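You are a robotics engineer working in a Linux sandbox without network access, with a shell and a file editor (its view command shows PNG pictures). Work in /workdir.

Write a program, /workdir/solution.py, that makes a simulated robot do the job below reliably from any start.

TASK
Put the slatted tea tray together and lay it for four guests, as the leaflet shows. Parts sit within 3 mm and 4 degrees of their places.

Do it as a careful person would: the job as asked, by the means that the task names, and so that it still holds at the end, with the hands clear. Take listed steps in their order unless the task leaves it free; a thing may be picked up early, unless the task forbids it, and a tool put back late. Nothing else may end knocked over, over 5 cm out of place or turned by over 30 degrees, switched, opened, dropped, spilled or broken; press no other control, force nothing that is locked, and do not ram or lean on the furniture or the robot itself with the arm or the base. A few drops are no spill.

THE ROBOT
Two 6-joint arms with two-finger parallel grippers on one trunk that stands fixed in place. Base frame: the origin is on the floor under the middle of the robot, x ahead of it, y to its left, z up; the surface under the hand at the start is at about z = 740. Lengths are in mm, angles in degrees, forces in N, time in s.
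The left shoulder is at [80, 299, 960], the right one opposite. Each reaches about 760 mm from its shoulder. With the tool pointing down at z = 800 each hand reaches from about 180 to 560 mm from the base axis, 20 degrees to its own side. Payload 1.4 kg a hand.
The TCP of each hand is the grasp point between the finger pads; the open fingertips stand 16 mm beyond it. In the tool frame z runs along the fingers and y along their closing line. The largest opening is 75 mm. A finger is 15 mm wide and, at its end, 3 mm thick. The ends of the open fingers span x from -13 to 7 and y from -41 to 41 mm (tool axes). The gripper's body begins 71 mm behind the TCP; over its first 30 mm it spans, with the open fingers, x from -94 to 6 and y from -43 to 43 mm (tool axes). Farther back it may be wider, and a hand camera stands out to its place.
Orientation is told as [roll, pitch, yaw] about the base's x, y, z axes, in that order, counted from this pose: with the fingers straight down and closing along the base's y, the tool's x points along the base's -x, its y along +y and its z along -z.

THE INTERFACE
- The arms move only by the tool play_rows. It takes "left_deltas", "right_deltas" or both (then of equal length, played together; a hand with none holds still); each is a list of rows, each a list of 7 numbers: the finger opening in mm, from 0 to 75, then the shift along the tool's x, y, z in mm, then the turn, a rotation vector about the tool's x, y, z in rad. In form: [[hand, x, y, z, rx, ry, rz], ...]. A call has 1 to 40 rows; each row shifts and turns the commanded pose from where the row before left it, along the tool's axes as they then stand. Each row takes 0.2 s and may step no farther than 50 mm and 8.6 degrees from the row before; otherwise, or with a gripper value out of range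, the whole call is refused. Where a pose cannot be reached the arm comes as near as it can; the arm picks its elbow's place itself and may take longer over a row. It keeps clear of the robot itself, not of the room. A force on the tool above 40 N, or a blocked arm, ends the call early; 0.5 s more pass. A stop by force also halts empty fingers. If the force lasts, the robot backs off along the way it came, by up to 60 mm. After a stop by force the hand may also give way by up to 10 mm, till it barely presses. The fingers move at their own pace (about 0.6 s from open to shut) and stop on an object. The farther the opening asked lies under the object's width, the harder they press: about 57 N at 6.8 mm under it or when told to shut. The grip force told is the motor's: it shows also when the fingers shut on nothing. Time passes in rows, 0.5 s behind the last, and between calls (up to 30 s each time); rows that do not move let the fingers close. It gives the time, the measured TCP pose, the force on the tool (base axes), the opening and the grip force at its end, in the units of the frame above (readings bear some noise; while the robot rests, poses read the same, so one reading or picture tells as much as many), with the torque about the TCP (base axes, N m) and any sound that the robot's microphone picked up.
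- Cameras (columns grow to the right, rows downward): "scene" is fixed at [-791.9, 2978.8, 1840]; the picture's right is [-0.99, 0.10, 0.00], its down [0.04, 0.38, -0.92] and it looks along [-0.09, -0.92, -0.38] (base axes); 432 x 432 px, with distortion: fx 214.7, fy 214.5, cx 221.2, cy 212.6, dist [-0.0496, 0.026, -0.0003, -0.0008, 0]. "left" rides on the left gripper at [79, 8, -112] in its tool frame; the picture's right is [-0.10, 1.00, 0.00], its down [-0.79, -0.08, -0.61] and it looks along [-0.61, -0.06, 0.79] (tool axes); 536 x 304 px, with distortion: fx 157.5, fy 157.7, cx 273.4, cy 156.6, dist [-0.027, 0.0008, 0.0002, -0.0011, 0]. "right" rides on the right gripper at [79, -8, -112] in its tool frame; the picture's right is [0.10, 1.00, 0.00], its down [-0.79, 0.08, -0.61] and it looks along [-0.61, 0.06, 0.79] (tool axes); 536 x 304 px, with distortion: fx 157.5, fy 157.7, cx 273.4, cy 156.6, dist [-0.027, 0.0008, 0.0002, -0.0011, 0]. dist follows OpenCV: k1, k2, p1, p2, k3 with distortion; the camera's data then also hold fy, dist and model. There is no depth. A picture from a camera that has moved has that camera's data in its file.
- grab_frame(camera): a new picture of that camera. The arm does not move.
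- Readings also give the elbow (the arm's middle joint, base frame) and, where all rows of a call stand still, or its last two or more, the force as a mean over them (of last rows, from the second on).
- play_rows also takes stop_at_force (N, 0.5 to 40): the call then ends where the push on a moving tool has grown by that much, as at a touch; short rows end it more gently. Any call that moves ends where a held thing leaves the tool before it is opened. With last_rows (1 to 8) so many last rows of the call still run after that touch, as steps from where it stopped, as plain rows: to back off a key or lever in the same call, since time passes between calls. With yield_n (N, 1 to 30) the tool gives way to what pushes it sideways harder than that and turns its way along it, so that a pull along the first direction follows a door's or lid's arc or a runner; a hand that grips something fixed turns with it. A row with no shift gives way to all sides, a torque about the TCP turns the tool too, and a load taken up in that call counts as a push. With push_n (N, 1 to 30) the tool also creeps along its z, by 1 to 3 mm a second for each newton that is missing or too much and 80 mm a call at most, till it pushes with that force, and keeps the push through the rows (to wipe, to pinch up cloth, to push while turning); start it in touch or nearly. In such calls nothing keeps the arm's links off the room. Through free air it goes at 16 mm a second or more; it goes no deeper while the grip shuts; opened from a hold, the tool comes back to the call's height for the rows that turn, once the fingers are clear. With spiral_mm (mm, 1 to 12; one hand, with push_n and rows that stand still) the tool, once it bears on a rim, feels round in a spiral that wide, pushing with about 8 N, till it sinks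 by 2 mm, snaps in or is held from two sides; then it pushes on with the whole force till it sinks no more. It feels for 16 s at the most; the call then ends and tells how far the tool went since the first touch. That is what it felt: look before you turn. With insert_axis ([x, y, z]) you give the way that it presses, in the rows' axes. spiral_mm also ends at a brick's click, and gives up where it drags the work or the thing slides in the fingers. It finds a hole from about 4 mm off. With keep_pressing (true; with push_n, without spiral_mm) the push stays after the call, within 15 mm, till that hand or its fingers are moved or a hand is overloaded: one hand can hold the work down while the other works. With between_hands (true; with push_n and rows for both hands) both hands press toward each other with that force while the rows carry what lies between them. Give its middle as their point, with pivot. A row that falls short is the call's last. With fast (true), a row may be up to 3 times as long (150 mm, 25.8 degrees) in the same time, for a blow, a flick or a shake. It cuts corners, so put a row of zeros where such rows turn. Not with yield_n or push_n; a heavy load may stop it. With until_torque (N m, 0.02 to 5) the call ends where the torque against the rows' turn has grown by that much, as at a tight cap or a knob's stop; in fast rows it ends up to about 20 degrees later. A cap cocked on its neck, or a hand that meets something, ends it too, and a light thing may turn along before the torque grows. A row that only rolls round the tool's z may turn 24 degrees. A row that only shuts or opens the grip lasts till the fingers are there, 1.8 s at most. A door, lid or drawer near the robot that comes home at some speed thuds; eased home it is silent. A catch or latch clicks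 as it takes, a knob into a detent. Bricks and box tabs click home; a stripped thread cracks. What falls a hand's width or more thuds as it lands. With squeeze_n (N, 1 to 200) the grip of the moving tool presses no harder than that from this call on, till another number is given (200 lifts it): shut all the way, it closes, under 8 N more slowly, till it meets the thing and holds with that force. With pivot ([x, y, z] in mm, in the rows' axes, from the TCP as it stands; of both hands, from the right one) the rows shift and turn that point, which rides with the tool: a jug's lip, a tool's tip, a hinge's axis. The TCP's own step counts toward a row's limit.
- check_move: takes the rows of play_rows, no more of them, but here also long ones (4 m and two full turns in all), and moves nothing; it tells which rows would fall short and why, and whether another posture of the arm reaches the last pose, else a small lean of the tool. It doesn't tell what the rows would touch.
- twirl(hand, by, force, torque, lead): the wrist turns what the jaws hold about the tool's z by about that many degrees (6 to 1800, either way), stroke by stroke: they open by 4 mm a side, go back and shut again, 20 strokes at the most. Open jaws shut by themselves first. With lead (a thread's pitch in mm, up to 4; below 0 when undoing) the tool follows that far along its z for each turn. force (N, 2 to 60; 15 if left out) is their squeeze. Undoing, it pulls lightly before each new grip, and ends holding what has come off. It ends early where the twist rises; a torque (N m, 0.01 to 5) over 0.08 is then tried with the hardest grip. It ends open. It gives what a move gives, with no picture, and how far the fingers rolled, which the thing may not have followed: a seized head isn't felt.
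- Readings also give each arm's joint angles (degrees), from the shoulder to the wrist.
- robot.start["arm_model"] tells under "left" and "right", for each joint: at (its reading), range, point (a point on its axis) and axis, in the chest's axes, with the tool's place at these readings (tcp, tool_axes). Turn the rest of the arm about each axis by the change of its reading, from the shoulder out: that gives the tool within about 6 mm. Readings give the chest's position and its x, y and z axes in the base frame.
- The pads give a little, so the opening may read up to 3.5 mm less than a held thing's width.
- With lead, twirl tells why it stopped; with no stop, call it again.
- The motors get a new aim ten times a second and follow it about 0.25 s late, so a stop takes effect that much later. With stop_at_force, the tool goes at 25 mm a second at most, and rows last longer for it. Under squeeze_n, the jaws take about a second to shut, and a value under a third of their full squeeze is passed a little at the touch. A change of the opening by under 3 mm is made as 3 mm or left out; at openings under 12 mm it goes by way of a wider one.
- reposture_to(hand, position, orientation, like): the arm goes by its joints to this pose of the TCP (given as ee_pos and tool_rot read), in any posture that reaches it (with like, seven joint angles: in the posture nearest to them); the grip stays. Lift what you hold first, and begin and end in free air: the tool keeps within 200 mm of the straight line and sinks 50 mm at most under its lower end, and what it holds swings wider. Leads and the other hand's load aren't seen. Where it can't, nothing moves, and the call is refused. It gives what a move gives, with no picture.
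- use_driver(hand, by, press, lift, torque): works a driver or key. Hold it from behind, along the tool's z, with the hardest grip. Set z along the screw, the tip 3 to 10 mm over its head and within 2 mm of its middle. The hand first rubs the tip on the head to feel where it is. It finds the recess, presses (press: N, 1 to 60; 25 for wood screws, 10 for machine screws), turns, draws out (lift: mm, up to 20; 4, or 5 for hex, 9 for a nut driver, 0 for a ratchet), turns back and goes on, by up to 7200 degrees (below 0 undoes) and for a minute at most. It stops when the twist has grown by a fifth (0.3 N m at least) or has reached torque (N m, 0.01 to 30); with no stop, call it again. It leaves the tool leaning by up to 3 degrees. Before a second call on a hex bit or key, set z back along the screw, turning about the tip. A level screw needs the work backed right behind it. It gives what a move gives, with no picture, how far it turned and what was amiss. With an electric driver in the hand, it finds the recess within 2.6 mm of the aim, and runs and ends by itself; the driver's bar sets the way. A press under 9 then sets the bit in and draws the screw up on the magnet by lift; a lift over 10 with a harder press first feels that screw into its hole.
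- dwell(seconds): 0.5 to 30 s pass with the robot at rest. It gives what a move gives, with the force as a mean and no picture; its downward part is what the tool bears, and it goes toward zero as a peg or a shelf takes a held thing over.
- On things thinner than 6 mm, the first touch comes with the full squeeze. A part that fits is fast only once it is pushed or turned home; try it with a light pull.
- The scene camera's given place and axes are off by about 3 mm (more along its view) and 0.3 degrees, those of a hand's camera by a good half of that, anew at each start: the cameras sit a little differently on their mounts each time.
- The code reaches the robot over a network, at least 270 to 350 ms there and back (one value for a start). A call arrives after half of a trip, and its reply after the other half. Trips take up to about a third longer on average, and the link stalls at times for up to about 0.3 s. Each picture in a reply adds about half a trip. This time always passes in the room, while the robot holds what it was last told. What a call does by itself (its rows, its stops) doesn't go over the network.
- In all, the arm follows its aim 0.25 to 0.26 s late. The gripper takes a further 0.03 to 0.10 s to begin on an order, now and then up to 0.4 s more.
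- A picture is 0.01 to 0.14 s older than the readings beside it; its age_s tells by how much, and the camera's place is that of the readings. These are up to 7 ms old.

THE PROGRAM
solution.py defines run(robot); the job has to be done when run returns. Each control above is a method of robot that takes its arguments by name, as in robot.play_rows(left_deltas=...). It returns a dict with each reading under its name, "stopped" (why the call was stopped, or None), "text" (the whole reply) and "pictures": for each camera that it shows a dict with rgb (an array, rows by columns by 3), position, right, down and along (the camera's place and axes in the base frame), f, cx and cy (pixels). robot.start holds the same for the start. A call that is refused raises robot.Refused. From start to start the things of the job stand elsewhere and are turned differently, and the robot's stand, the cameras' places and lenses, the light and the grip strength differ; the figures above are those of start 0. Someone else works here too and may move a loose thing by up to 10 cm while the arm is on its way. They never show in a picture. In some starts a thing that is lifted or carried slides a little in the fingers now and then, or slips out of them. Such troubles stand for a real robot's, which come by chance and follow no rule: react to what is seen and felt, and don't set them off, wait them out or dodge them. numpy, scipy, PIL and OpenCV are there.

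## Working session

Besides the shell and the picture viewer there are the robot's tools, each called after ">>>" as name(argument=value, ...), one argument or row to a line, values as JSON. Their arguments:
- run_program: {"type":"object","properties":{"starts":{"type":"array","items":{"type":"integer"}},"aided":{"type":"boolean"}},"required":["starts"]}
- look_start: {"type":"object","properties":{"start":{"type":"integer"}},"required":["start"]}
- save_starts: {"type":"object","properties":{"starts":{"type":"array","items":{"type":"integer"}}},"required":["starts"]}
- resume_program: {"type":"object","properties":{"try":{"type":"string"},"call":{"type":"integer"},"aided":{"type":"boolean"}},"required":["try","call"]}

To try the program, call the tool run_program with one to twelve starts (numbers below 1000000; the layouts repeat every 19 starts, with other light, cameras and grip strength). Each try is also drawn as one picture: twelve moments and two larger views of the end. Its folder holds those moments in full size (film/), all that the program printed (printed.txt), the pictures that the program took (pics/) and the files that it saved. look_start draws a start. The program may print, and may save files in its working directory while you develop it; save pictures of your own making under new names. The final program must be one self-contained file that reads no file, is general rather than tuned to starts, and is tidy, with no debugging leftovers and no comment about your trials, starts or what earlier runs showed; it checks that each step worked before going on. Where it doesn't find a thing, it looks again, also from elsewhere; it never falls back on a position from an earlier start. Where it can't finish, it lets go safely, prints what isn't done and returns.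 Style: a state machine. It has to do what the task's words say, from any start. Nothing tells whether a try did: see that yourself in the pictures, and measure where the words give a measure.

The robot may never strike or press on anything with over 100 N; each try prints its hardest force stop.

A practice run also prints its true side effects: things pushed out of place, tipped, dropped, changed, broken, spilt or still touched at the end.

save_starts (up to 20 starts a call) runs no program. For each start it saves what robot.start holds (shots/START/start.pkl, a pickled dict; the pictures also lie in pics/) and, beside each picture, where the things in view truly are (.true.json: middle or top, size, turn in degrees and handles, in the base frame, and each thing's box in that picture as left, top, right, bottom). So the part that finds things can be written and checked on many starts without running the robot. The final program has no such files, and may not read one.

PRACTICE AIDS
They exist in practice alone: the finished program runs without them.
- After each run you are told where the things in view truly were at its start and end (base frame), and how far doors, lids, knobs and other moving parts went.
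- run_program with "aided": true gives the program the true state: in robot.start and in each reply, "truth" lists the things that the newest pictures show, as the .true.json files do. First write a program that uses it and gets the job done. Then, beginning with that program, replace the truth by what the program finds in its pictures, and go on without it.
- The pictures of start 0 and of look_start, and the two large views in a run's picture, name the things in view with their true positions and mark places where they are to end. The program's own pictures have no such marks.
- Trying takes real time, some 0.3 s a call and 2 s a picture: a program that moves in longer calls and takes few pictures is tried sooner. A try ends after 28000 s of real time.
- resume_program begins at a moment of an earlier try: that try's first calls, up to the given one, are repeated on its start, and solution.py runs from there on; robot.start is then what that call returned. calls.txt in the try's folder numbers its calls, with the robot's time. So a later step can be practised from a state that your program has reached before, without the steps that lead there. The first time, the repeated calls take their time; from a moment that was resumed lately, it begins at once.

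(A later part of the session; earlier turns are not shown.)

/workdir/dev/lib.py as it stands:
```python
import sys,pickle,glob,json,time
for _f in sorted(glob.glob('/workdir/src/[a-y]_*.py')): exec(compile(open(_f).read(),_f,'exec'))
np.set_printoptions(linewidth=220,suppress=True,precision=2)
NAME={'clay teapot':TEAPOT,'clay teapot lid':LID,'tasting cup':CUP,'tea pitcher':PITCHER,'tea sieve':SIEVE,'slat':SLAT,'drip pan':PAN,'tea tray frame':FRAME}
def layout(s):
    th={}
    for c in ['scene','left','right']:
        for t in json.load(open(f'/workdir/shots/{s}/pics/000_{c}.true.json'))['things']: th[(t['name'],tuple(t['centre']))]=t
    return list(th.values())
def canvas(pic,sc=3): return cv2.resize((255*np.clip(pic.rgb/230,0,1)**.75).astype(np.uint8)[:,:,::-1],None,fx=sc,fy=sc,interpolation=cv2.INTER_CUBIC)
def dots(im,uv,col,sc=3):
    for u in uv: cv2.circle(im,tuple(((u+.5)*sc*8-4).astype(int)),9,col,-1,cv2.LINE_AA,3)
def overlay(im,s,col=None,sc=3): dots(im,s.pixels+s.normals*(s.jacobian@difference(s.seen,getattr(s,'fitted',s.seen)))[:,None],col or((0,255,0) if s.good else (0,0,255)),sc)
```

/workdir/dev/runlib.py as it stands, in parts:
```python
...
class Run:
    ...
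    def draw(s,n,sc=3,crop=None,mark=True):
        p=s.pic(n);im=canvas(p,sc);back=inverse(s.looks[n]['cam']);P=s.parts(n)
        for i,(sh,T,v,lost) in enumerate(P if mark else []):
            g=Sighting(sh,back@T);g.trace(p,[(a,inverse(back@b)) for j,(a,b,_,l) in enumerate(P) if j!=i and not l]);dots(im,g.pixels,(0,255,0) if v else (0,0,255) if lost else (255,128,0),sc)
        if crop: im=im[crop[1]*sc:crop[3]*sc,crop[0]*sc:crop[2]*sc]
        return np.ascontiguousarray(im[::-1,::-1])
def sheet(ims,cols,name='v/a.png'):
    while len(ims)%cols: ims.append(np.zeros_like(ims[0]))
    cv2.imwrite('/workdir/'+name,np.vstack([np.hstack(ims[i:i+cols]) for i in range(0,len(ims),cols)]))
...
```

```bash
cd /workdir; awk '/reach teapot/{p=1} /reach cup 1/{p=0} p' runs/031_start189/trace.txt | cut -c1-200
```

```text
   665s reach teapot left fam 1 at [381.7 889.6 740. ] lean 0 tilt 50 to ('table', array([305., 675.]))
    421 l see  1  P0.84   grasp [39.3 -0.8 41.6  0.2 -0.9  0.2]
   672s grasp 
    423 l see  1  P0.78   grasp [11.5 -1.2 10.6  0.1  0.2  0.1]
    426 l see  1  P0.72   grasp [15.4 -1.  13.7  0.2 -0.1  0.3]
    428 l see  2  P0.81   grasp [ 1.5 -0.8  1.5  0.1  0.3  0.1]
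    431 l see  1  P0.83   grasp [ 3.9  0.6  2.3 -0.   0.4 -0.2]
    434 l see  2  P0.81   grasp [-0.6 -0.   0.3  0.1 -0.1 -0. ]
   692s carry width 37.3
    437 l see  1  P0.82   inhand [-7.4  0.3 -5.1  7.2 -0.3  5.8]
    439 l see  7F P0.90   est [ 0.3  3.2 23.7] yaw 0.2 lean 1.6 inhand [-7.6  0.7 -5.8  7.3 -0.2  5.8]
   697s set_aside 
    441 l see  6F P0.83   est [-0.2  4.2  3.2] yaw 0.3 lean 1.0 inhand [-7.8  0.8 -5.8  7.6 -0.5  5.8]
    444 l see  6F P0.82   est [ 2.2 -0.4  5.6] yaw 0.2 lean 0.5 inhand [-7.5  0.8 -6.1  7.4 -0.6  5.9]
    447 l see  6F P0.80   est [-0.9  0.4  7.7] yaw -0.1 lean 0.4 inhand [-7.2  0.7 -6.3  7.3 -0.9  6. ]
    449 l see  6F P0.79   est [-1.9 -2.8  1.8] yaw -0.4 lean 0.2 inhand [-7.3  0.8 -6.4  7.4 -1.9  5.9]
   714s check width 51.4
    453 l see  7F P0.87   est [-4.  -4.2  0.1] yaw -0.3 lean 0.1
    455 l see  7F P0.88   est [-4.6 -4.3  0.2] yaw -0.2 lean 0.1
   718s reach teapot left fam 0 at [311.2 676.5 740.2] lean 0 tilt 0 to ('teapot', array([425.3, 428.4]))
    457 l see 10F P0.83   grasp [ 3.7 -1.4 92.8  0.2  0.4 -0.3]
   723s grasp 
    459 l see  9F P0.89   grasp [ 2.6 -1.7 53.8  0.5  0.2 -0.1]
    462 l see  9F P0.89   grasp [ 1.3 -2.1 54.9  0.1 -0.  -0.1]
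    465 l see  8F P0.87   grasp [ 0.4  1.4 50.3 -0.3  0.3  0.1]
    468 l see  8F P0.83   grasp [-0.8  0.6 54.  -0.2 -0.1 -0.1]
    470 l see 11F P0.89   grasp [-0.6  0.5  0.8  0.1  0.  -0.2]
   745s carry width 57.2
    473 l see 11F P0.90   inhand [ 0.4 -0.2  1.8 -0.3 -0.5 -0.4]
    475 l see 10F P0.79   est [ 3.8 -1.2 25.1] yaw -0.1 lean 1.7 inhand [ 0.1 -0.3  1.6 -0.1 -1.1 -0.3]
   752s set_down 
    477 l see  9F P0.79   est [-0.8 -0.5  6.6] yaw 0.1 lean 0.2 inhand [ 0.1 -0.4  1.5  0.1 -1.2 -0.2]
    480 l see  9F P0.81   est [-0.7  1.8  9.4] yaw 0.0 lean 0.4 inhand [ 0.2 -0.5  1.5  0.1 -1.1 -0.1]
    483 l see  9F P0.78   est [ 0.1 -0.4  8.8] yaw -0.2 lean 0.4 inhand [ 0.2 -0.5  1.5  0.2 -1.1 -0.2]
    485 l see  9F P0.77   est [ 0.4 -1.1 -1. ] yaw -0.2 lean 0.2 inhand [ 0.3 -0.6  1.4  0.2 -1.1 -0.2]
   770s check width 66.2
    489 l see 10F P0.85   est [ 0.2 -0.9  0. ] yaw 0.0 lean 0.0
    491 l see 11F P0.94   est [ 0.1 -0.8  0. ] yaw 0.1 lean 0.0
   778s reach sieve right fam 0 at [ 489.9 -124.5  740.2] lean 0 tilt 0 to ('table', array([395., -15.]))
    494 r see  1  P0.98   grasp [ 5.   5.1 56.9 -1.1  1.  -0.2] M[ 490.1 -124.6  753.1] L0 T[495.0, -146.0, 753.0] -13.0 0
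   784s grasp 
    496 r see  1  P0.95   grasp [ 1.5  1.1 16.2  0.  -0.3  0.1] M[ 490.3 -124.6  753.1] L0 T[495.0, -146.0, 753.0] -13.0 0
    498 r see  1  P0.93   grasp [ 2.9  0.8  0.2  0.1 -0.2  0.1] M[ 490.3 -124.7  753.1] L0 T[495.0, -146.0, 753.0] -13.0 0
    501 r see  1  P0.86   grasp [ 1.3  0.1 -0.1  0.1 -0.   0.1] M[ 490.2 -124.8  753.1] L0 T[495.0, -146.0, 753.0] -13.0 0
   799s carry width 56.8
    504 r see  1  P0.89   inhand [-0.2  0.2  2.2 -0.1  0.2 -0.2]
    506 r see 10F P0.97   est [ 3.9  2.1 27.3] yaw -0.0 lean 0.9 inhand [-0.2  0.1  1.9 -0.  -0.1 -0.1]
   803s set_aside 
    508 r see 10F P0.91   est [ 0.4 -1.4  7.2] yaw -0.0 lean 0.4 inhand [-0.2  0.1  1.9 -0.  -0.3 -0.1]
    510 r see 10F P0.97   est [-0.6 -2.2  3.8] yaw 0.0 lean 0.2 inhand [-0.2  0.   1.8  0.1 -0.3 -0.1]
   812s check width 66.8
    514 r see 10F P0.98   est [ 0.5 -0.6  0.1] yaw -0.0 lean 0.0 M[395.5 -15.6 753.1] L0 T[405.0, -31.0, 753.0] -73.0 0
    516 r see 10F P1.00   est [ 0.4 -0.3  0.1] yaw 0.0 lean 0.0 M[395.4 -15.3 753.1] L0 T[405.0, -31.0, 753.0] -73.0 0
   821s reach sieve left fam 0 at [395.4 -15.3 740.1] lean 0 tilt 0 to ('sieve', array([430.2, 309. ]))
    519 l see  6F P1.00   grasp [-0.8  0.9 58.5 -0.2 -0.2  0.4] M[395.7 -14.9 753.1] L0 T[405.0, -31.0, 753.0] -73.0 0
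   827s grasp 
    521 l see  5F P1.00   grasp [ 1.2  2.4 16.3 -0.4  0.2 -0.1] M[395.7 -15.  753.1] L0 T[405.0, -31.0, 753.0] -73.0 0
    524 l see  5F P1.00   grasp [ 0.5 -0.3 17.   0.2  0.2 -0. ] M[395.6 -15.  753.1] L0 T[405.0, -31.0, 753.0] -73.0 0
    526 l see  5F P0.98   grasp [0.6 0.9 0.9 0.  0.2 0. ] M[395.6 -15.  753.1] L0 T[405.0, -31.0, 753.0] -73.0 0
   842s carry width 56.9
    529 l see  5F P0.91   inhand [ 1.1 -0.1  4.  -0.2 -0.3 -0.1]
    531 l see 12F P0.86   est [ 2.7  1.2 35.3] yaw -0.0 lean 2.6 TRUE [ 3.  1. 36.] yaw -0.0 tilt 1 inhand [ 0.8 -0.1  4.7 -0.3 -2.2 -0.1]
   847s set_down 
    533 l see 11F P0.91   est [ 1.4 -1.4 19.9] yaw -0.0 lean 1.5 TRUE [ 1. -1. 20.] yaw 0.0 tilt 2 inhand [ 0.5 -0.1  5.5 -0.3 -3.2 -0.1]
    536 l see 10F P0.94   est [ 0.7  0.1 19.9] yaw 0.0 lean 0.6 TRUE [ 0.  0. 19.] yaw 0.0 tilt 3 inhand [ 0.2 -0.1  6.  -0.2 -3.8 -0.1]
    538 l see 10F P0.94   est [ 1.2 -0.6  1.5] yaw 0.0 lean 0.9 TRUE [0. 0. 1.] yaw 0.0 tilt 2 inhand [-0.  -0.2  6.3 -0.1 -4.3 -0.1]
   861s check width 66.8
    542 l see 10F P0.93   est [ 0.  -0.8  0. ] yaw -0.0 lean 0.0 TRUE [0. 0. 0.] yaw 0.0 tilt 0 M[430.8 308.9 853.2] L0 T[455.0, 290.0, 853.0] -150.0 0
    544 l see 10F P0.93   est [-0.2 -0.9  0. ] yaw 0.0 lean 0.1 TRUE [0. 0. 0.] yaw 0.0 tilt 0 M[431.  308.8 853.2] L0 T[455.0, 290.0, 853.0] -150.0 0
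   865s reach lid left fam 0 at [353.  782.5 740.1] lean 0 tilt 30 to ('lid', array([423.9, 428.2]))
    546 l see  4F P0.93   grasp [28.7 -1.7 54.5  0.4 -0.   0.2]
   870s grasp 
    548 l see  3F P0.95   grasp [10.3 -1.9 19.   0.4  0.4  0.4]
    551 l see  2F P0.98   grasp [ 9.4  1.5 14.7  0.4 -0.   1.2]
    553 l see  2F P0.98   grasp [ 2.4  1.1  1.1  0.1  0.3 -0.3]
    556 l see  2F P0.92   grasp [1.2 0.3 2.4 0.7 0.  1.2]
    559 l see  2F P0.98   grasp [ 1.3 -0.4  0.6 -0.   0.2 -0.5]
   891s carry width 13.0
    562 l see  5F P1.00   inhand [-2.  -0.1 -0.6  0.7  0.1  0.1]
    564 l see 13F P0.96   est [-1.6  4.3 34.7] yaw -0.0 lean 1.2 inhand [-1.8  0.  -0.6  0.4  0.5  0.3]
   897s set_down 
    566 l see 14F P1.00   est [ 1.  -0.7  9.1] yaw 0.0 lean 0.3 inhand [-2.1 -0.  -0.9  0.6  1.1  0.2]
    569 l see 14F P0.93   est [-0.   2.7 14. ] yaw 0.0 lean 0.2 inhand [-2.  -0.  -1.3  0.6  1.   0.1]
    572 l see 14F P0.96   est [ 1.1 -1.1 11.7] yaw -0.0 lean 0.2 inhand [-2.1  0.  -1.4  0.6  1.4 -0. ]
    575 l see 14F P0.96   est [-0.5 -0.2 13.7] yaw -0.0 lean 0.2 inhand [-2.1  0.  -1.6  0.7  1.4 -0.1]
    577 l see 14F P0.89   est [ 0.3  0.5 -1.9] yaw -0.0 lean 0.6 inhand [-1.4  0.  -0.9  0.7  0.7 -0.1]
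   918s check width 20.9
    581 l see 14F P0.87   est [ 1.  -1.5 -0.1] yaw -0.0 lean 0.0 M[422.3 427.3 851.7] L0 T[452.0, 409.0, 851.0] 124.0 0
    583 l see 12F P0.95   est [ 1.  -1.6 -0.1] yaw -0.0 lean 0.0
```

```bash
cd /workdir; cat src/b_shapes.py; cd dev; python3 fin.py 029 030
```

```text
# ------------------------------------------------------------------------------------------------------------ shapes
# An edge is a row of: point, tangent, outward direction, and colour weights under which inside is brighter than outside.

POINT, TANGENT, OUTWARD, CONTRAST = slice(0, 3), slice(3, 6), slice(6, 9), slice(9, 12)
YELLOW, SHADED_YELLOW, DARK_RED, STEEL = (0.4, 0.7, -0.7), (-0.3, 1.3, -1.15), (-0.3, -0.9, 0.7), (-0.6, 0.0, 0.9)
CLAY, PALE, GREEN, BRIGHT, DARK = (1.1, -1.5, 0.1), (0.0, 0.3, 0.5), (-1.0, 0.7, 0.3), (0.25, 0.25, 0.25), (-0.3, -0.3, -0.3)
COLOUR = {YELLOW: "yellow", DARK_RED: "red", STEEL: "grey", CLAY: "red", GREEN: "green", DARK: "grey"}


def edges(points, tangents, outward, contrast):
    return np.hstack(np.broadcast_arrays(points, tangents, np.array(outward, float), np.array(contrast, float)))


def line(a, b, outward, contrast, step=5.0):
    return edges(*resample([a, b], step), outward, contrast)


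def rectangle(x, y, z, contrast, corner=2.0, step=5.0):
    return np.vstack([line((corner - x, s * y, z), (x - corner, s * y, z), (0, s, 0), contrast, step) for s in (-1, 1)]
                     + [line((s * x, corner - y, z), (s * x, y - corner, z), (s, 0, 0), contrast, step) for s in (-1, 1)])


def facing(E, eye):
    """Which edges have a wall under them that the eye does more than graze."""
    return (unit(eye - E[:, POINT]) * E[:, OUTWARD]).sum(1) > 0.16


def loop(radius, z, n=40):
    """Points and tangents round the z axis; the radius is a number or a function of the angle."""
    def at(angle):
        r = radius(wrap(angle)) if callable(radius) else radius
        return np.c_[r * np.cos(np.radians(angle)), r * np.sin(np.radians(angle)), np.full(n, z)]
    angle = np.arange(n) * 360.0 / n
    return at(angle), unit(at(angle + 1) - at(angle - 1))


def tube(curve, thickness, eye, side, contrast):
    """One side of the outline of a round bar that follows a curve; on a loop, side 1 is the outer one."""
    points, tangents = curve
    outward = side * unit(np.cross(tangents, eye - points))
    return edges(points + outward * np.reshape(thickness, (-1, 1)), tangents, outward, contrast)


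def outer_edge(ring, thickness, eye, contrast):
    """The outer side of a level loop, seen from above or from below."""
    return tube(ring, thickness, eye, 1 if eye[2] > ring[0][0, 2] else -1, contrast)


def box_distance(P, middle, half):
    d = np.abs(P - middle) - half
    return length(np.maximum(d, 0)) + np.minimum(d.max(-1), 0)


class Lathe:
    """A solid of revolution, given as (radius, height) from the bottom up."""

    def __init__(self, *profile):
        self.r, self.z = np.array(profile, float).T
        self.samples, along = resample(profile, 1.0)
        self.normals = np.c_[along[:, 1], -along[:, 0]]
        self.foot = loop(np.interp(2, self.z, self.r), 2, 28)

    def distance(self, P):
        slope = np.interp(P[..., 2], self.samples[:, 1], np.maximum(self.normals[:, 0], 0.6))
        side = (length(P[..., :2]) - np.interp(P[..., 2], self.z, self.r)) * slope
        ends = np.maximum(P[..., 2] - self.z[-1], self.z[0] - P[..., 2])
        return np.hypot(np.maximum(side, 0), np.maximum(ends, 0)) + np.minimum(np.maximum(side, ends), 0)

    def outline(self, eye, contrast, step=3.5):
        (r, z), (nr, nz) = self.samples.T, self.normals.T
        cosine = (nr * r + nz * (z - eye[2])) / (nr * length(eye[:2]) + 1e-9)
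        seen = (np.abs(cosine) < 0.985) & (z > 3)
        rows = [outer_edge(self.foot, 0, eye, contrast) if eye[2] < 0.45 * length(eye) else np.zeros((0, 12))]
        for side in (-1, 1) if seen.sum() > 2 else ():
            angle = np.arctan2(eye[1], eye[0]) + side * np.arccos(cosine[seen])
            ring = np.c_[np.cos(angle), np.sin(angle)]
            points, normals = np.c_[ring * r[seen, None], z[seen]], np.c_[ring * nr[seen, None], nz[seen]]
            run = np.r_[0, np.cumsum(length(np.diff(points, axis=0)))]
            keep = np.unique(run // step, return_index=True)[1]
            rows.append(edges(points, unit(np.cross(normals, eye - points)), normals, contrast)[keep])
        return np.vstack(rows)


class Shape:
    """A kind of part, standing on z = 0. Its period is the turn after which it looks the same (0: any turn), its waist
    the height of the middle of what one sees of it, its skin a grid of points on its upper side and its surface a cloud
    all round it. Its rests are the leans at which it lies still. In its place it may cover the rim of another kind."""
    count, period, covers, rests, most_lean = 1, 0, (), (0,), 180

    def __init__(self):
        x, y = (np.linspace(-h, h, int(h / 0.75) + 1) for h in self.half)
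        skin = np.stack(np.meshgrid(x, y, self.height + 1.0), -1).reshape(-1, 3)
        falling = np.arange(len(skin))
        while len(falling):
            gap = self.distance(skin[falling])
            falling = falling[(gap > 0.3) & (skin[falling, 2] > 0)]
            skin[falling, 2] -= np.maximum(0.25, 0.8 * self.distance(skin[falling]))
        self.skin = skin[skin[:, 2] > 0]
        self.middle = np.array([0, 0, self.height / 2])
        self.wobble = 57 / np.array([max(self.half[1], self.height / 2), max(self.half[0], self.height / 2), max(self.half)])
        rng = np.random.default_rng(0)
        cloud = self.middle + rng.uniform(-1, 1, (50000, 3)) * (*self.half, self.height / 2)
        self.surface = cloud[np.abs(self.distance(cloud) + 0.5) < 0.7][:4000]
        self.extremes = np.unique(self.surface[(self.surface @ rng.normal(size=(3, 150))).argmax(0)], axis=0)

    def backs(self, E, eye, T=np.eye(4)):
        """Which edges the eye sees in front of this shape; T leads from their axes to the shape's."""
        points = apply(T, E[:, POINT] + E[:, OUTWARD])[:, None]
        return self.distance(points + unit(points - eye) * np.arange(5.0, 60, 5)[:, None]).min(1, initial=1.0) < 0

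    def rim(self, curve, thickness, eye):
        E = outer_edge(curve, thickness, eye, self.contrast)
        own = self.backs(E, eye)
        E[own, POINT] -= 0.35 * E[own, OUTWARD]
        E[own, CONTRAST] = BRIGHT
        return E[~own | self.opens_to(eye)]

    def opens_to(self, eye):
        return eye[2] - self.height > 0.15 * length(eye)

    def flanks(self, E, eye):
        return E[~self.backs(E, eye)]


class Frame(Shape):
    name, half, height, waist, period, contrast = "frame", (136, 88), 48, 24, 180, DARK_RED
    inner, ledge, ledge_top, floor = (120.3, 80.4), 69.5, 36.0, 7.8

    def __init__(self):
        super().__init__()
        ledges = [line((x - 14, s * self.ledge, self.ledge_top), (x + 14, s * self.ledge, self.ledge_top), (0, s, 0), BRIGHT, 9)
                  for x in range(-100, 101, 40) for s in (-1, 1)]
        inner = np.vstack([rectangle(*self.inner, self.height - 0.4, BRIGHT, 4, 7), *ledges])
        inner[:, OUTWARD] *= -1
        self.brinks = np.vstack([inner, rectangle(135.8, 88.2, self.height - 0.4, BRIGHT, 4, 9)])

    def distance(self, P):
        block = box_distance(P, (0, 0, self.height / 2), (*self.half, self.height / 2))
        well = box_distance(P, (0, 0, self.floor + 500), (self.inner[0], self.ledge, 500))
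        pockets = box_distance(P, (0, 0, self.ledge_top + 500), (*self.inner, 500))
        return np.maximum(block, -np.minimum(well, pockets))

    def outline(self, eye, up):
        """The border against the table, and the edges at which a light top meets a dark wall."""
        top, foot = (rectangle(135.6, 88.1, z, self.contrast, 4, 7) for z in (self.height - 0.4, 0.4))
        return np.vstack([top[~facing(top, eye)], foot[facing(top, eye)], self.brinks[facing(self.brinks, eye)]])


class Pan(Shape):
    name, half, height, waist, period, contrast = "drip pan", (117, 67), 25, 20, 180, STEEL
    wall, fin, most_lean = 22.5, (29.0, 3.0), 35

    def distance(self, P):
        walls = box_distance(P[..., :2], 0, self.half) + 0.3 * (self.wall - P[..., 2])
        shell = np.maximum(np.maximum(walls, np.abs(P[..., 2] - self.wall / 2) - self.wall / 2), np.minimum(-walls, P[..., 2]) - 2)
        return np.minimum(shell, box_distance(P, (0, 0, self.height / 2), (*self.fin, self.height / 2)))

    def outline(self, eye, up):
        return rectangle(*self.half, self.wall, self.contrast, 14, 6)


class Slat(Shape):
    name, half, height, waist, period, contrast, count, covers = "slat", (15, 79), 12, 11, 180, YELLOW, 6, Frame
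    rests, most_lean = (0, 90), 110

    def distance(self, P):
        return box_distance(P, (0, 0, self.height / 2), (*self.half, self.height / 2))

    def outline(self, eye, up):
        """The border round the faces that are turned up, since only these stand out from the table."""
        half, normals = np.array([14.85, 78.9, 6]), np.vstack([np.eye(3), -np.eye(3)])
        lit = (normals @ up > 0.13) & (normals @ (eye - self.middle) > np.tile(half, 2)) | (normals @ up == np.abs(up).max())
        sides = [(self.middle + (a + b) * half, np.cross(a, b) * (half - 2), b) for a, b in product(normals[lit], normals[~lit])]
        E = np.vstack([line(at - along, at + along, outward, self.contrast, 5.5) for at, along, outward in sides if along.any()])
        E[facing(E, eye) & (E[:, OUTWARD][:, 1] != 0) & (length(eye) < 220), CONTRAST] = BRIGHT
        shaded = E[(E[:, POINT][:, 1] * np.sign(eye[1]) < -78) & (length(eye) < 220)]
        shaded[:, CONTRAST] = SHADED_YELLOW
        return np.vstack([E, shaded])


class Teapot(Shape):
    name, half, height, waist, period, contrast = "teapot", (59, 29), 57, 27, 360, CLAY
    body = Lathe((17, 0), (24, 6), (27.7, 13), (28.8, 20), (28, 30), (23.7, 43), (19.8, 53), (19.5, 57))
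    spout = resample([(25.8, 0, 22), (36, 0, 25), (43.1, 0, 33.9), (47.3, 0, 45.4), (54.2, 0, 54.6)], 3.5)
    handle = resample([(-22.7, 0, 42.8), (-34, 0, 47.5), (-46, 0, 45.7), (-52, 0, 35), (-48.5, 0, 25), (-40.2, 0, 17.6),
                       (-27.5, 0, 15)], 3.5)
    bars = ((spout, np.linspace(6.5, 3.2, len(spout[0]))), (handle, np.full(len(handle[0]), 3.2)))
    mouth, rests = loop(17.9, 56.4, 28), (0, 72, 94, 110, 180)

    def distance(self, P):
        d = self.body.distance(P)
        for (points, _), thickness in self.bars:
            d = np.minimum(d, (length(P[..., None, :] - points[::2]) - thickness[::2]).min(-1))
        return d

    def outline(self, eye, up):
        bars = [tube(curve, thickness, eye, side, CLAY) for curve, thickness in self.bars for side in (-1, 1)]
        border = self.flanks(np.vstack([self.body.outline(eye, CLAY), outer_edge(self.mouth, 1.3, eye, CLAY), *bars]), eye)
        return np.vstack([border, tube(self.mouth, 1.3, eye, -1, (0.7, 0, 0))]) if self.opens_to(eye) else border


class Pitcher(Shape):
    name, half, height, waist, period, contrast = "pitcher", (32, 28), 66, 36, 360, GREEN
    body = Lathe((19, 0), (22.4, 6), (26.6, 14), (28.1, 22), (26.9, 34), (25.5, 48), (24.6, 57), (25.5, 66))
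    mouth, rests = loop(lambda angle: 24.3 + 6.1 * np.exp(-(angle / 17) ** 2), 66.3, 56), (0, 94, 180)

    def distance(self, P):
        return np.minimum(self.body.distance(P), length(P - (27, 0, 62)) - 4)

    def outline(self, eye, up):
        inner = tube(self.mouth, 1.5, eye, -1, BRIGHT)
        return np.vstack([self.flanks(self.body.outline(eye, GREEN), eye), self.rim(self.mouth, 1.2, eye),
                          inner[(inner[:, POINT][:, :2] @ unit(eye[:2]) > -5) & self.opens_to(eye)]])


class Sieve(Shape):
    name, half, height, waist, contrast, covers, plug = "sieve", (29, 29), 26, 25, STEEL, Pitcher, 14
    body = Lathe((16, 0), (19, 13.5), (27.5, 14.5), (29, 26))
    mouth, rests = loop(28.6, 26.3, 44), (0, 50, 180)

    def distance(self, P):
        return self.body.distance(P)

    def outline(self, eye, up):
        mouth = outer_edge(self.mouth, 0.7, eye, STEEL)
        return mouth if eye[2] > 0 else self.flanks(np.vstack([mouth, self.body.outline(eye, STEEL)]), eye)


class Lid(Shape):
    name, half, height, waist, contrast, covers, plug = "lid", (21, 21), 29, 11, CLAY, Teapot, 8
    body = Lathe((15.5, 0), (15.5, 8), (21, 8.2), (21, 10.5), (5, 17), (4.5, 18), (6, 21), (6, 26), (4, 29))
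    brim, dome, rests = loop(19.9, 8.8, 36), loop(12, 14, 12)[0], (0, 130)

    def distance(self, P):
        return self.body.distance(P)

    def outline(self, eye, up):
        if not self.opens_to(eye):
            return self.flanks(np.vstack([outer_edge(self.brim, 1.2, eye, CLAY), self.body.outline(eye, CLAY)]), eye)
        ray = unit(eye - (0, 0, 23))
        across = unit(np.cross(UP, ray))
        angle = np.radians(np.linspace(-60, 60, 7))[:, None]
        outward = np.cos(angle) * np.cross(across, ray) + np.sin(angle) * across
        return np.vstack([tube(self.brim, 1.2, eye, 1, CLAY), edges((0, 0, 23) + 7 * outward, np.cross(ray, outward), outward, DARK)])


class Cup(Shape):
    name, half, height, waist, contrast, count = "cup", (24, 24), 32, 23, STEEL, 4
    body = Lathe((12.5, 0), (12.5, 3), (16.9, 6), (21, 12), (21.4, 20), (22.7, 27), (24.2, 32))
    mouth, rests = loop(23.1, 32.2, 36), (0, 55, 80, 180)

    def distance(self, P):
        return self.body.distance(P)

    def outline(self, eye, up):
        return np.vstack([self.flanks(self.body.outline(eye, STEEL), eye), self.rim(self.mouth, 1.2, eye)])


SHAPES = FRAME, PAN, SLAT, TEAPOT, PITCHER, SIEVE, LID, CUP = (
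    Frame(), Pan(), Slat(), Teapot(), Pitcher(), Sieve(), Lid(), Cup())


class Gripper:
    """A gripper in its tool frame; the right one mirrors the left. A section is (z, least x, most x, least y, most y)."""
    contrast = DARK

    def __init__(self, sign):
        self.sign = sign

    def solids(self, opening):
        """Both fingers, the near rack, the body, the far rack, the wrist and the camera, as corners of runs of sections."""
        h = opening / 2
        finger = np.array([(16, -5, 6.5, h, h + 3), (-10, -23, 6.5, h, h + 7.7), (-40, -45, 6.5, h, h + 20.5),
                           (-48, -94, 6.5, h, h + 25), (-70, -94, 6.5, h, h + 25)])
        solids = [finger, finger * (1, 1, 1, -1, -1), [(-62, -12, 5, h - 35, h), (-75, -12, 5, h - 35, h)],
                  [(-71, -94, 4, -37, 43), (-92, -94, 4, -37, 43), (-135, -76, -12, -32, 32)],
                  [(-62, -94, -76, -h, 35 - h), (-75, -94, -76, -h, 35 - h)],
                  [(-135, -80, -8, -36, 36), (-215, -105, 5, -50, 50)],
                  [(-100, 64, 86, -8, 24), (-118, 64, 96, -8, 24), (-145, -10, 80, -16, 24)]]
        return [np.array([[(x0, y0, z), (x1, y0, z), (x1, y1, z), (x0, y1, z)] for z, x0, x1, y0, y1 in solid])
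                * (1, self.sign, 1) for solid in solids]

    def cloud(self, opening):
        """Points all over the surface, denser towards the fingertips."""
        points = []
        for solid in self.solids(opening):
            for a, b in zip(solid, solid[1:]):
                step = 5 if a[0, 2] > 0 else 12 if a[0, 2] > -50 else 22
                for share in np.linspace(0, 1, int(abs(a[0, 2] - b[0, 2]) / step) + 2):
                    ring = a + (b - a) * share
                    points += [np.linspace(p, q, int(length(p - q) / step) + 1, endpoint=False)
                               for p, q in zip(ring, np.roll(ring, -1, 0))]
        return np.unique(np.vstack(points).round(1), axis=0)

    def outline(self, eye, up):
        """What the hand's own camera sees of the wide open gripper."""
        E = np.vstack([line(a, b, outward, DARK, 3.0) for a, b, outward in GRIPPER_EDGES])
        E[:, 1:9:3] *= self.sign
        return E

    def distance(self, P):
        return np.full(P.shape[:-1], np.inf)


GRIPPER_EDGES = (
    ((6.2, -40.8, 14.8), (6.2, -44.7, -7.2), (0, -1, 0)), ((6.2, -46.0, -12.2), (6.2, -62.1, -50.7), (0, -1, 0)),
    ((6.2, 40.9, 14.8), (6.2, 44.8, -7.2), (0, 1, 0)), ((6.2, 46.1, -12.2), (6.2, 60.2, -46.2), (0, 1, 0)),
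    ((6.2, -39.4, 16.3), (6.2, -37.8, 16.3), (0, 0, 1)), ((6.2, 39.8, 16.3), (6.2, 38.2, 16.3), (0, 0, 1)),
    ((-6.8, -36.5, 10.3), (-42.8, -37.1, -39.2), (0, 1, 0)), ((-8.8, 36.9, 6.8), (-32.8, 37.5, -29.2), (0, -1, 0)),
    ((2.2, -63.6, -60.7), (-28.8, -63.4, -60.7), (0, -1, 0)), ((2.2, 62.2, -69.2), (-22.8, 62.1, -69.2), (0, 1, 0)),
    ((6.2, 61.4, -51.2), (6.2, 61.4, -66.2), (0, 1, 0)), ((5.2, 2.3, -65.2), (5.2, 2.6, -71.2), (0, -1, 0)),
    ((5.2, 6.2, -62.2), (5.2, 24.2, -62.1), (0, 0, 1)), ((3.2, -17.8, -71.9), (3.2, 0.2, -71.9), (0, 0, 1)))


def hidden(shape, points, eye, margin):
    """Which points the shape hides from the eye, or nearly so; all are in the shape's own axes."""
    way = eye - points
    way[np.abs(way) < 1e-6] = 1e-6
    low, high = np.r_[-np.array(shape.half), 0] - 2, np.r_[shape.half, shape.height] + 2
    a, b = (low - points) / way, (high - points) / way
    first = np.maximum(np.minimum(a, b).max(1), 3 / length(way))
    last = np.minimum(np.maximum(a, b).min(1), 1)
    hit = np.flatnonzero(first < last)
    share = first[hit, None] + (last - first)[hit, None] * np.linspace(0, 1, 16) ** 1.5
    allowed = np.minimum(margin, 0.15 * share * length(way)[hit, None] - 1.2)
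    result = np.zeros(len(points), bool)
    result[hit] = (shape.distance(points[hit, None] + way[hit, None] * share[..., None]) < allowed).any(1)
    return result

029_start113 no inspect
029_start116 rip pan 1.4 slat 1.0 teapot 1.4 lid 2.0 pitcher 1.0/26!! sieve 1.0 cup 2.2
029_start117 rip pan 2.2 slat 1.6 teapot 0.5 lid 1.1 pitcher 0.4 sieve 1.6 cup 2.1
029_start123 rip pan 1.0 slat 1.4 teapot 0.0 lid 1.0 pitcher 2.0 sieve 1.4 cup 1.4
029_start129 rip pan 0.0 slat 1.0 teapot 1.4 lid 2.2 pitcher 2.2 sieve 1.0 cup 1.4
029_start132 rip pan 1.0 slat 1.4 teapot 1.0 lid 0.0 pitcher 1.4/1 sieve 1.4 cup 2.0
029_start136 rip pan 1.0 slat 1.7 teapot 1.1 lid 0.7 pitcher 1.3 sieve 1.6 cup 1.7
029_start138 no inspect
029_start142 rip pan 1.0 slat 1.0 teapot 0.0 lid 1.0 pitcher 1.0 sieve 1.0 cup 1.4
029_start144 rip pan 2.2 slat 1.4 teapot 1.4 lid 2.2 pitcher 0.0/1 sieve 1.0 cup 1.0
029_start151 rip pan 2.2 slat 1.4 teapot 1.0 lid 2.0 pitcher 1.0 sieve 1.0 cup 1.4
029_start155 rip pan 2.0 slat 0.9 teapot 1.1/2 lid 1.4 pitcher 1.2/3 sieve 0.4 cup 2.1
030_start113 rip pan 1.0 slat 1.0 teapot 1.4 lid 2.0 pitcher 1.4/2 sieve 1.0 cup 1.4
030_start116 rip pan 1.0 slat 1.4 teapot 0.0 lid 1.0 pitcher 1.0/2 sieve 1.0 cup 1.4
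030_start117 rip pan 2.0 slat 1.7 teapot 1.1 lid 1.8 pitcher 0.4 sieve 0.4 cup 1.9
030_start138 rip pan 0.0 slat 1.0 teapot 1.0/1 lid 0.0 pitcher 1.4/1 sieve 2.2 cup 1.4
030_start157 rip pan 1.0 slat 1.4 teapot 1.0/1 lid 1.4 pitcher 0.0/1 sieve 0.0 cup 1.4
030_start159 rip pan 1.0 slat 1.4/1 teapot 1.0/2 lid 3.0!! pitcher 2.0/2 sieve 3.0!! cup 1.4
030_start161 no inspect
030_start163 rip pan 2.2 slat 1.4 teapot 1.4 lid 1.4 pitcher 0.0/1 sieve 1.0 cup 1.4
030_start165 rip pan 1.4 slat 1.0 teapot 1.0/2 lid 1.0 pitcher 1.0 sieve 2.2 cup 1.4
030_start167 rip pan 2.2 slat 1.0 teapot 1.4/2 lid 1.0 pitcher 1.0 sieve 1.4 cup 1.4
030_start169 rip pan 1.4 slat 1.4 teapot 2.0 lid 1.4 pitcher 1.4/1 sieve 1.4 cup 1.4
030_start171 rip pan 1.0 slat 1.4 teapot 1.0/1 lid 2.2 pitcher 1.0/1 sieve 1.4 cup 2.2
```

```bash
cd /workdir; cat src/c_vision.py; cat dev/off.py; cat dev/runlib.py
```

```text
# ------------------------------------------------------------------------------------------------------------ vision

WOOD = np.array([128.0, 112.0, 92.0], np.float32)


def chroma(rgb):
    """Redness (against green) and coolness (blue against red) of each pixel."""
    r, g, b = np.moveaxis(np.log(rgb), -1, 0)
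    return r - g + 0.85 * (b - g), b - r


class Picture:
    """A hand camera's picture, with its colours balanced on the table's wood and the gripper masked out."""

    def __init__(self, shot, wood):
        self.focal, self.middle = np.array([shot["f"], shot["fy"]]), np.array([shot["cx"], shot["cy"]])
        self.distortion = np.array(shot["dist"], float)
        self.up = np.array([shot[axis][2] for axis in ("right", "down", "along")])
        rgb = shot["rgb"].astype(np.float32)
        self.size = np.array(rgb.shape[1::-1])
        soft = cv2.GaussianBlur(rgb, (0, 0), 1.0) + 2
        redness, coolness = chroma(soft)
        brown = (np.abs(redness + 0.025) < 0.07) & (np.abs(coolness + 0.4) < 0.27)
        self.wood = np.median(soft[brown], 0) if brown.sum() > 1500 else wood
        self.rgb = cv2.GaussianBlur(rgb, (0, 0), 0.6) * (WOOD / self.wood)
        redness, coolness = chroma(soft / self.wood)
        self.light = soft[..., 1] / self.wood[1]
        self.colours = {"red": (redness > 0.09) & (coolness < 0.45),
                        "yellow": (redness < -0.07) & (coolness < 0.2) & (self.light > 0.9),
                        "green": (redness < -0.15) & (coolness > 0.22),
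                        "grey": (np.abs(redness) < 0.09) & (coolness > 0.25),
                        "wood": (np.abs(redness) < 0.06) & (np.abs(coolness) < 0.2) & (self.light > 0.45)}
        self.pale = self.colours["grey"] & (self.light > 1.2)
        self.blind, self.opening, self.mount = np.zeros(rgb.shape[:2], np.uint8), 0.0, np.eye(4)

    def project(self, Q):
        xy = Q[..., :2] / np.maximum(Q[..., 2:], 1.0)
        k1, k2, p1, p2, k3 = self.distortion
        x, y = xy[..., 0], xy[..., 1]
        r2 = np.minimum(x * x + y * y, 8)
        bend = np.stack([2 * p1 * x * y + p2 * (r2 + 2 * x * x), p1 * (r2 + 2 * y * y) + 2 * p2 * x * y], -1)
        return (xy * (1 + r2 * (k1 + r2 * (k2 + r2 * k3)))[..., None] + bend) * self.focal + self.middle

    def rays(self, pixels):
        rays = np.c_[(pixels - self.middle) / self.focal, np.ones(len(pixels))] * 100
        for _ in range(6):
            rays[:, :2] += (pixels - self.project(rays)) / self.focal * 100
        return unit(rays)

    def paint(self, image, Q, value):
        """Fill the convex hull of points, given in the camera's axes."""
        Q = Q[Q[:, 2] > 10]
        if len(Q) > 2:
            corners = np.clip(self.project(Q), -3000, 3000).round().astype(np.int32)
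            cv2.fillConvexPoly(image, cv2.convexHull(corners), value)

    def mask(self, gripper, opening, mount):
        self.opening, self.mount = opening, mount
        for solid in gripper.solids(opening)[:4]:
            for a, b in zip(solid, solid[1:]):
                self.paint(self.blind, apply(inverse(mount), np.vstack([a, b])), 1)
        self.blind = cv2.dilate(self.blind, np.ones((7, 7), np.uint8))

    def lookup(self, image, pixels):
        at = np.clip(pixels.round(), 0, self.size - 1).astype(int)
        return image[at[..., 1], at[..., 0]]

    def shows(self, Q):
        pixels = self.project(Q)
        inside = (Q[:, 2] > 20) & (pixels > 3).all(1) & (pixels < self.size - 4).all(1)
        x, y, z = apply(self.mount, Q).T
        between_fingers = (np.abs(y) < self.opening / 2 - 1) & (self.opening > 25) & (x > -35) & (z > -45) & (z < 5)
        in_front = (x > 8) & (z < 10) | between_fingers
        return inside & (in_front | (self.lookup(self.blind, pixels) == 0))

    def steps(self, pixels, normals, contrast, reach):
        """The three likeliest colour steps along each normal: their offsets and their heights."""
        offsets = np.arange(-reach - 1, reach + 1.01, 0.5)
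        across = pixels[:, None] + offsets[:, None] * normals[:, None]
        along = normals[:, None, ::-1] * (1, -1)
        colours = sum(cv2.remap(self.rgb, (across + k * along).astype(np.float32), None, cv2.INTER_CUBIC,
                                borderMode=cv2.BORDER_REPLICATE) for k in (-1, 0, 1)) / 3
        profile = (colours * contrast[:, None]).sum(2)
        fall = profile[:, :-2] - profile[:, 2:]
        before, here, after = fall[:, :-2], fall[:, 1:-1], fall[:, 2:]
        height = np.where((here >= before) & (here > after) & (here > 2.5), here, 0)
        place = offsets[2:-2] + 0.25 * (before - after) / np.minimum(before - 2 * here + after, -1e-6)
        best = np.argsort(-np.sqrt(height) / (1 + (offsets[2:-2] / reach) ** 2), axis=1)[:, :3]
        return np.take_along_axis(place * (height > 0), best, 1), np.take_along_axis(height, best, 1)


class Sighting:
    """A shape at a pose in the camera's axes, and how well the picture bears it out."""

    def __init__(self, shape, seen):
        self.shape, self.seen, self.fitted = shape, seen, seen
        self.eye = inverse(seen)[:3, 3]

    def trace(self, picture, others):
        """Keep the edges in view, and find how they move in the picture when the shape moves."""
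        E = self.shape.outline(self.eye, picture.up @ self.seen[:3, :3])
        Q = apply(self.seen, E[:, POINT])
        keep = picture.shows(Q)
        if not isinstance(self.shape, Gripper):
            keep &= ~hidden(self.shape, E[:, POINT], self.eye, -0.7)
        for shape, back in others:
            if keep.any():
                keep[keep] = ~hidden(shape, apply(back, Q[keep]), back[:3, 3], 1.5)
            if isinstance(self.shape, shape.covers):
                keep &= shape.distance(apply(back, Q)) > 3.5
            if self.shape is LID and shape is TEAPOT:
                backed = shape.backs(E, back[:3, 3], back @ self.seen) & (E[:, CONTRAST] == CLAY).all(1)
                E[backed, POINT] -= 0.7 * E[backed, OUTWARD]
                E[backed, CONTRAST] = PALE
        self.share = keep.mean()
        self.edges = E = E[keep]
        Q = apply(self.seen, E[:, POINT])
        self.pixels = picture.project(Q)
        slope = np.stack([picture.project(Q + 0.01 * axis) - self.pixels for axis in self.seen[:3, :3].T], -1) * 100
        along, outward = (slope @ E[:, TANGENT, None])[..., 0], (slope @ E[:, OUTWARD, None])[..., 0]
        self.normals = unit(along[:, ::-1] * (1, -1))
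        self.normals *= np.where((self.normals * outward).sum(1) < 0, -1, 1)[:, None]
        self.border = (E[:, CONTRAST] == self.shape.contrast).all(1)
        against_wall = (unit(Q) @ picture.up > -0.3) & picture.lookup(picture.pale, self.pixels + 5 * self.normals)
        E[self.border & against_wall, CONTRAST] = DARK
        self.flow = np.concatenate([slope, np.radians(np.cross(E[:, None, POINT], slope))], -1)
        self.jacobian = (self.normals[:, None] @ self.flow)[:, 0]
        self.weight = np.minimum(1, 1.3 * length(along))

    def judge(self, picture, offset, weight, found):
        """Sum the edges up into what they say about the pose, and into the share that agrees in the worst direction."""
        J = self.jacobian
        self.information, self.pull = J.T @ (J * weight[:, None]), J.T @ (weight * offset)
        self.amount = self.weight.sum()
        planar = J[:, [0, 1, 5]] * (1, 1, 60 / max(self.shape.half)) if hasattr(self.shape, "half") else J[:, :3]
        whole, agreeing = (planar.T @ (planar * w[:, None]) + 0.3 * np.eye(3) for w in (self.weight, self.weight * found))
        self.support = np.linalg.eigvals(np.linalg.solve(whole, agreeing)).real.min()
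        self.agreement = (self.weight * found).sum() / (self.amount + 1e-6)
        colour = picture.colours[COLOUR[self.shape.contrast]]
        inside, outside = (picture.lookup(colour, (self.pixels + d * self.normals)[self.border]) for d in (-2.5, 3))
        self.inside, self.outside = (a.sum() / (len(a) + 1e-6) for a in (inside, outside))
        self.hollow = (self.shape is LID and LID.opens_to(self.eye)
                       and np.median(picture.lookup(picture.light, picture.project(apply(self.seen, LID.dome)))) < 0.33)

    def overlaps(self, other):
        """Whether both take the same patch of the picture for their own."""
        ours, theirs = (cv2.convexHull(s.pixels.astype(np.float32)) for s in (self, other))
        areas = sorted(map(cv2.contourArea, (ours, theirs)))
        return cv2.intersectConvexConvex(ours, theirs)[0] > 0.45 * areas[1]

    @property
    def good(self):
        return self.amount > 6 and self.support > 0.33 and self.agreement > 0.5 and not self.hollow


def pieces(mask):
    """The patches in a mask, both whole and cut apart at their necks."""
    found = []
    for size, least in ((1, 25), (7, 8), (13, 3), (21, 3)):
        disc = cv2.getStructuringElement(cv2.MORPH_ELLIPSE, (size, size))
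        _, labels, stats, middles = cv2.connectedComponentsWithStats(cv2.erode(mask, disc))
        for label in np.flatnonzero(stats[1:, cv2.CC_STAT_AREA] > least) + 1:
            if all(length(middles[label] - middle) > 6 for middle in found):
                found.append(middles[label])
                yield cv2.dilate((labels == label).astype(np.uint8), disc)


def rough_alignment(picture, sightings, covariance):
    """The likely motion that best lays the outlines round patches of their own colour."""
    root = np.linalg.cholesky(covariance + 1e-6 * np.eye(len(covariance)))
    rng, probes = np.random.default_rng(0), []
    stride = 1 + sum(len(s.pixels) for s in sightings) // 250
    for i, s in enumerate(sightings):
        image = cv2.blur(picture.colours[COLOUR[s.shape.contrast]].astype(np.float32), (5, 5))
        probes.append((image, s.pixels[::stride], s.normals[::stride], s.flow[::stride] @ root[6 * i:6 * i + 6]))
    flow = np.vstack([p[3].reshape(-1, len(root)) for p in probes])
    axes = np.linalg.svd(flow, full_matrices=False)[2][:6].T
    best = np.zeros((1, axes.shape[1]))
    for count, spread in ((1500, 1.0), (600, 0.3), (400, 0.12)):
        tries = np.vstack([best, best[rng.integers(len(best), size=count)] + spread * rng.normal(size=(count, best.shape[1]))])
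        score = -0.6 * (tries ** 2).sum(1)
        for image, pixels, normals, flow in probes:
            moved = pixels + np.moveaxis(flow @ axes @ tries.T, -1, 0)
            score += (picture.lookup(image, moved - 2.5 * normals) - picture.lookup(image, moved + 2.5 * normals)).sum(1)
        best = tries[np.argsort(-score)[:12]]
    return root @ axes @ best[0]


def align(picture, guesses, covariance, others=()):
    """Fit outlines to a picture. Guesses and others are (shape, pose in the camera's axes); others only hide things."""
    n = len(guesses)
    x = np.zeros(6 * n)

    def traced():
        sightings = [Sighting(shape, seen @ nudge(x[6 * i:6 * i + 6])) for i, (shape, seen) in enumerate(guesses)]
        backs = [(s.shape, inverse(s.seen)) for s in sightings] + [(shape, inverse(seen)) for shape, seen in others]
        for i, s in enumerate(sightings):
            s.trace(picture, backs[:i] + backs[i + 1:])
        return sightings, np.concatenate([np.full(len(s.pixels), i) for i, s in enumerate(sightings)])

    sightings, owner = traced()
    if len(owner) < 6:
        for s in sightings:
            s.judge(picture, *np.zeros((3, len(s.pixels))))
        return sightings
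    blocks = covariance.reshape(n, 6, n, 6)[np.arange(n), :, np.arange(n)]
    doubt = np.concatenate([np.sqrt(((s.jacobian @ b) * s.jacobian).sum(1)) for s, b in zip(sightings, blocks)])
    if np.median(doubt) > 3:
        x = rough_alignment(picture, sightings, covariance)
        sightings, owner = traced()
    for stage, width in enumerate((np.clip(np.percentile(doubt, 90), 1.5, 3.5), 1.2)):
        if stage:
            sightings, owner = traced()
        if not len(owner):
            break
        J, pixels, normals, density = (np.concatenate([getattr(s, a) for s in sightings])
                                       for a in ("jacobian", "pixels", "normals", "weight"))
        contrast = np.vstack([s.edges[:, CONTRAST] for s in sightings])
        places, heights = picture.steps(pixels, normals, contrast, round(2.5 * width))
        trust = (heights / (heights + 5)) ** 2 * np.sqrt(heights / (heights.max(1, keepdims=True) + 1e-6))
        full = np.zeros((len(J), n, 6))
        full[np.arange(len(J)), owner] = J
        full, start = full.reshape(len(J), -1), x.copy()
        for blur in np.geomspace(width, 0.7, 9):
            miss = places - (full @ (x - start))[:, None]
            likely = trust / (1 + (miss / blur) ** 2 / 3) ** 3
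            offset = (likely * places).sum(1) / (likely.sum(1) + 1e-9)
            weight = density * likely.sum(1) / (likely.sum(1) + 0.15) / blur ** 2
            information = full.T @ (full * weight[:, None])
            x = covariance @ np.linalg.solve(np.eye(6 * n) + information @ covariance,
                                             full.T @ (weight * offset) + information @ start)
    for i, s in enumerate(sightings):
        if not len(owner):
            s.judge(picture, *np.zeros((3, 0)))
            continue
        own = owner == i
        found = ((np.abs(miss[own]) < 0.8 + 0.4 * length(J[own, :3])[:, None]) & (heights[own] > 3)).any(1)
        s.judge(picture, offset[own], weight[own], found)
        s.fitted = s.seen @ nudge((x - start)[6 * i:6 * i + 6])
    return sightings

# offline state at a logged look
from runlib import *
from plan import Fake
_st=pickle.load(open('/workdir/shots/8/start.pkl','rb'))
def at_look(R,n,held=None):
    l=R.looks[n];H={k:Hand(Fake(_st),k) for k in('left','right')};W=World(list(H.values()));h=H[l['side']]
    h.read([c[2] for c in R.calls[:n] if l['side']+'_ee_pos' in c[2]][-1]);h.mount=l['mount'];h.errors[OFFSET]=difference(h.pose,l['cam']@inverse(l['mount']));h.width=l['width']
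    W.covariance*=0.02
    for sh,T,v,lost in R.parts(n):
        p=[p for p in W.of(sh) if p.local is None][0];p.local,p.in_view,p.misses,p.hits=T,v,int(lost),3;W.forget(p,np.arange(6),[.7,.7,.2,.2,.2,1])
    if held:
        p=min([p for p in W.of(held) if p.local is not None],key=lambda p:length(p.pose[:3,3]-h.pose[:3,3]));W.attach(p,h)
    pic=R.pic(n);h.picture=lambda shot=None:pic
    return W,h,pic
def show(W,h,pic,sc=2,label=''):
    im=canvas(pic,sc)
    for p in W.known():
        s=Sighting(p.shape,inverse(h.camera)@p.pose);s.trace(pic,[(a,inverse(b)) for a,b in W.scene(h,[p])]);dots(im,s.pixels,(0,255,0) if p.in_view else (0,0,255) if p.lost else (255,128,0),sc)
    im=np.ascontiguousarray(im[::-1,::-1]);cv2.putText(im,str(label),(5,20),0,.7,(0,255,255),2);return im
from lib import *
from PIL import Image
class Run:
    def __init__(s,name):
        s.dir=f'/workdir/runs/{name}';s.L=pickle.load(open(s.dir+'/log.pkl','rb'));s.looks={l['n']:l for l in s.L['looks'] if l['n']}
        files=sorted([f for f in glob.glob(s.dir+'/pics/*.png') if '/000_' not in f],key=lambda f:int(f.split('/')[-1].split('_')[0]));s.calls=[c for c in s.L['log'] if isinstance(c[2],dict)]
        grabs=[i+1 for i,c in enumerate(s.calls) if c[0]=='grab_frame'];s.file=dict(zip(grabs,files))
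        if len(files)!=len(grabs): print('COUNT',len(files),len(grabs))
    def pic(s,n):
        l=s.looks[n];side=l['side'];shot=dict(s.calls[n-1][2]['pictures'][side]);shot['rgb']=np.array(Image.open(s.file[n]).convert('RGB'))
        p=Picture(shot,WOOD);p.mask(Gripper(1 if side=='left' else -1),l['width'],l['mount']);return p
    def parts(s,n):
        by={x.name:x for x in SHAPES};return [(by[a],T,v,lost) for a,T,v,lost in s.looks[n]['parts']]
    def draw(s,n,sc=3,crop=None,mark=True):
        p=s.pic(n);im=canvas(p,sc);back=inverse(s.looks[n]['cam']);P=s.parts(n)
        for i,(sh,T,v,lost) in enumerate(P if mark else []):
            g=Sighting(sh,back@T);g.trace(p,[(a,inverse(back@b)) for j,(a,b,_,l) in enumerate(P) if j!=i and not l]);dots(im,g.pixels,(0,255,0) if v else (0,0,255) if lost else (255,128,0),sc)
        if crop: im=im[crop[1]*sc:crop[3]*sc,crop[0]*sc:crop[2]*sc]
        return np.ascontiguousarray(im[::-1,::-1])
def sheet(ims,cols,name='v/a.png'):
    while len(ims)%cols: ims.append(np.zeros_like(ims[0]))
    cv2.imwrite('/workdir/'+name,np.vstack([np.hstack(ims[i:i+cols]) for i in range(0,len(ims),cols)]))
if __name__=='__main__':
    R=Run(sys.argv[1]);mode=sys.argv[2];ns=[int(a) for a in sys.argv[3:]]
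    ims=[R.draw(n,*((6,(213,90,333,200)) if mode[0]=='c' else (3,(150,50,400,250)) if mode[0]=='m' else (2,None) if mode[0]=='s' else (3,None)),mark=not mode.endswith('-')) for n in ns]
    for im,n in zip(ims,ns): cv2.putText(im,str(n),(5,20),0,.7,(0,255,255),2)
    sheet(ims,min(len(ims),2) if mode[0] in 'cms' else 1)
```

```bash
cd /workdir/dev; python3 off.py 031_start174 f 123 125; python3 - <<'E'
from runlib import *
R=Run('031_start174')
sheet([R.draw(125,5,(130,60,420,250))],1,'v/b.png')
E
```

```text
(no output)
```

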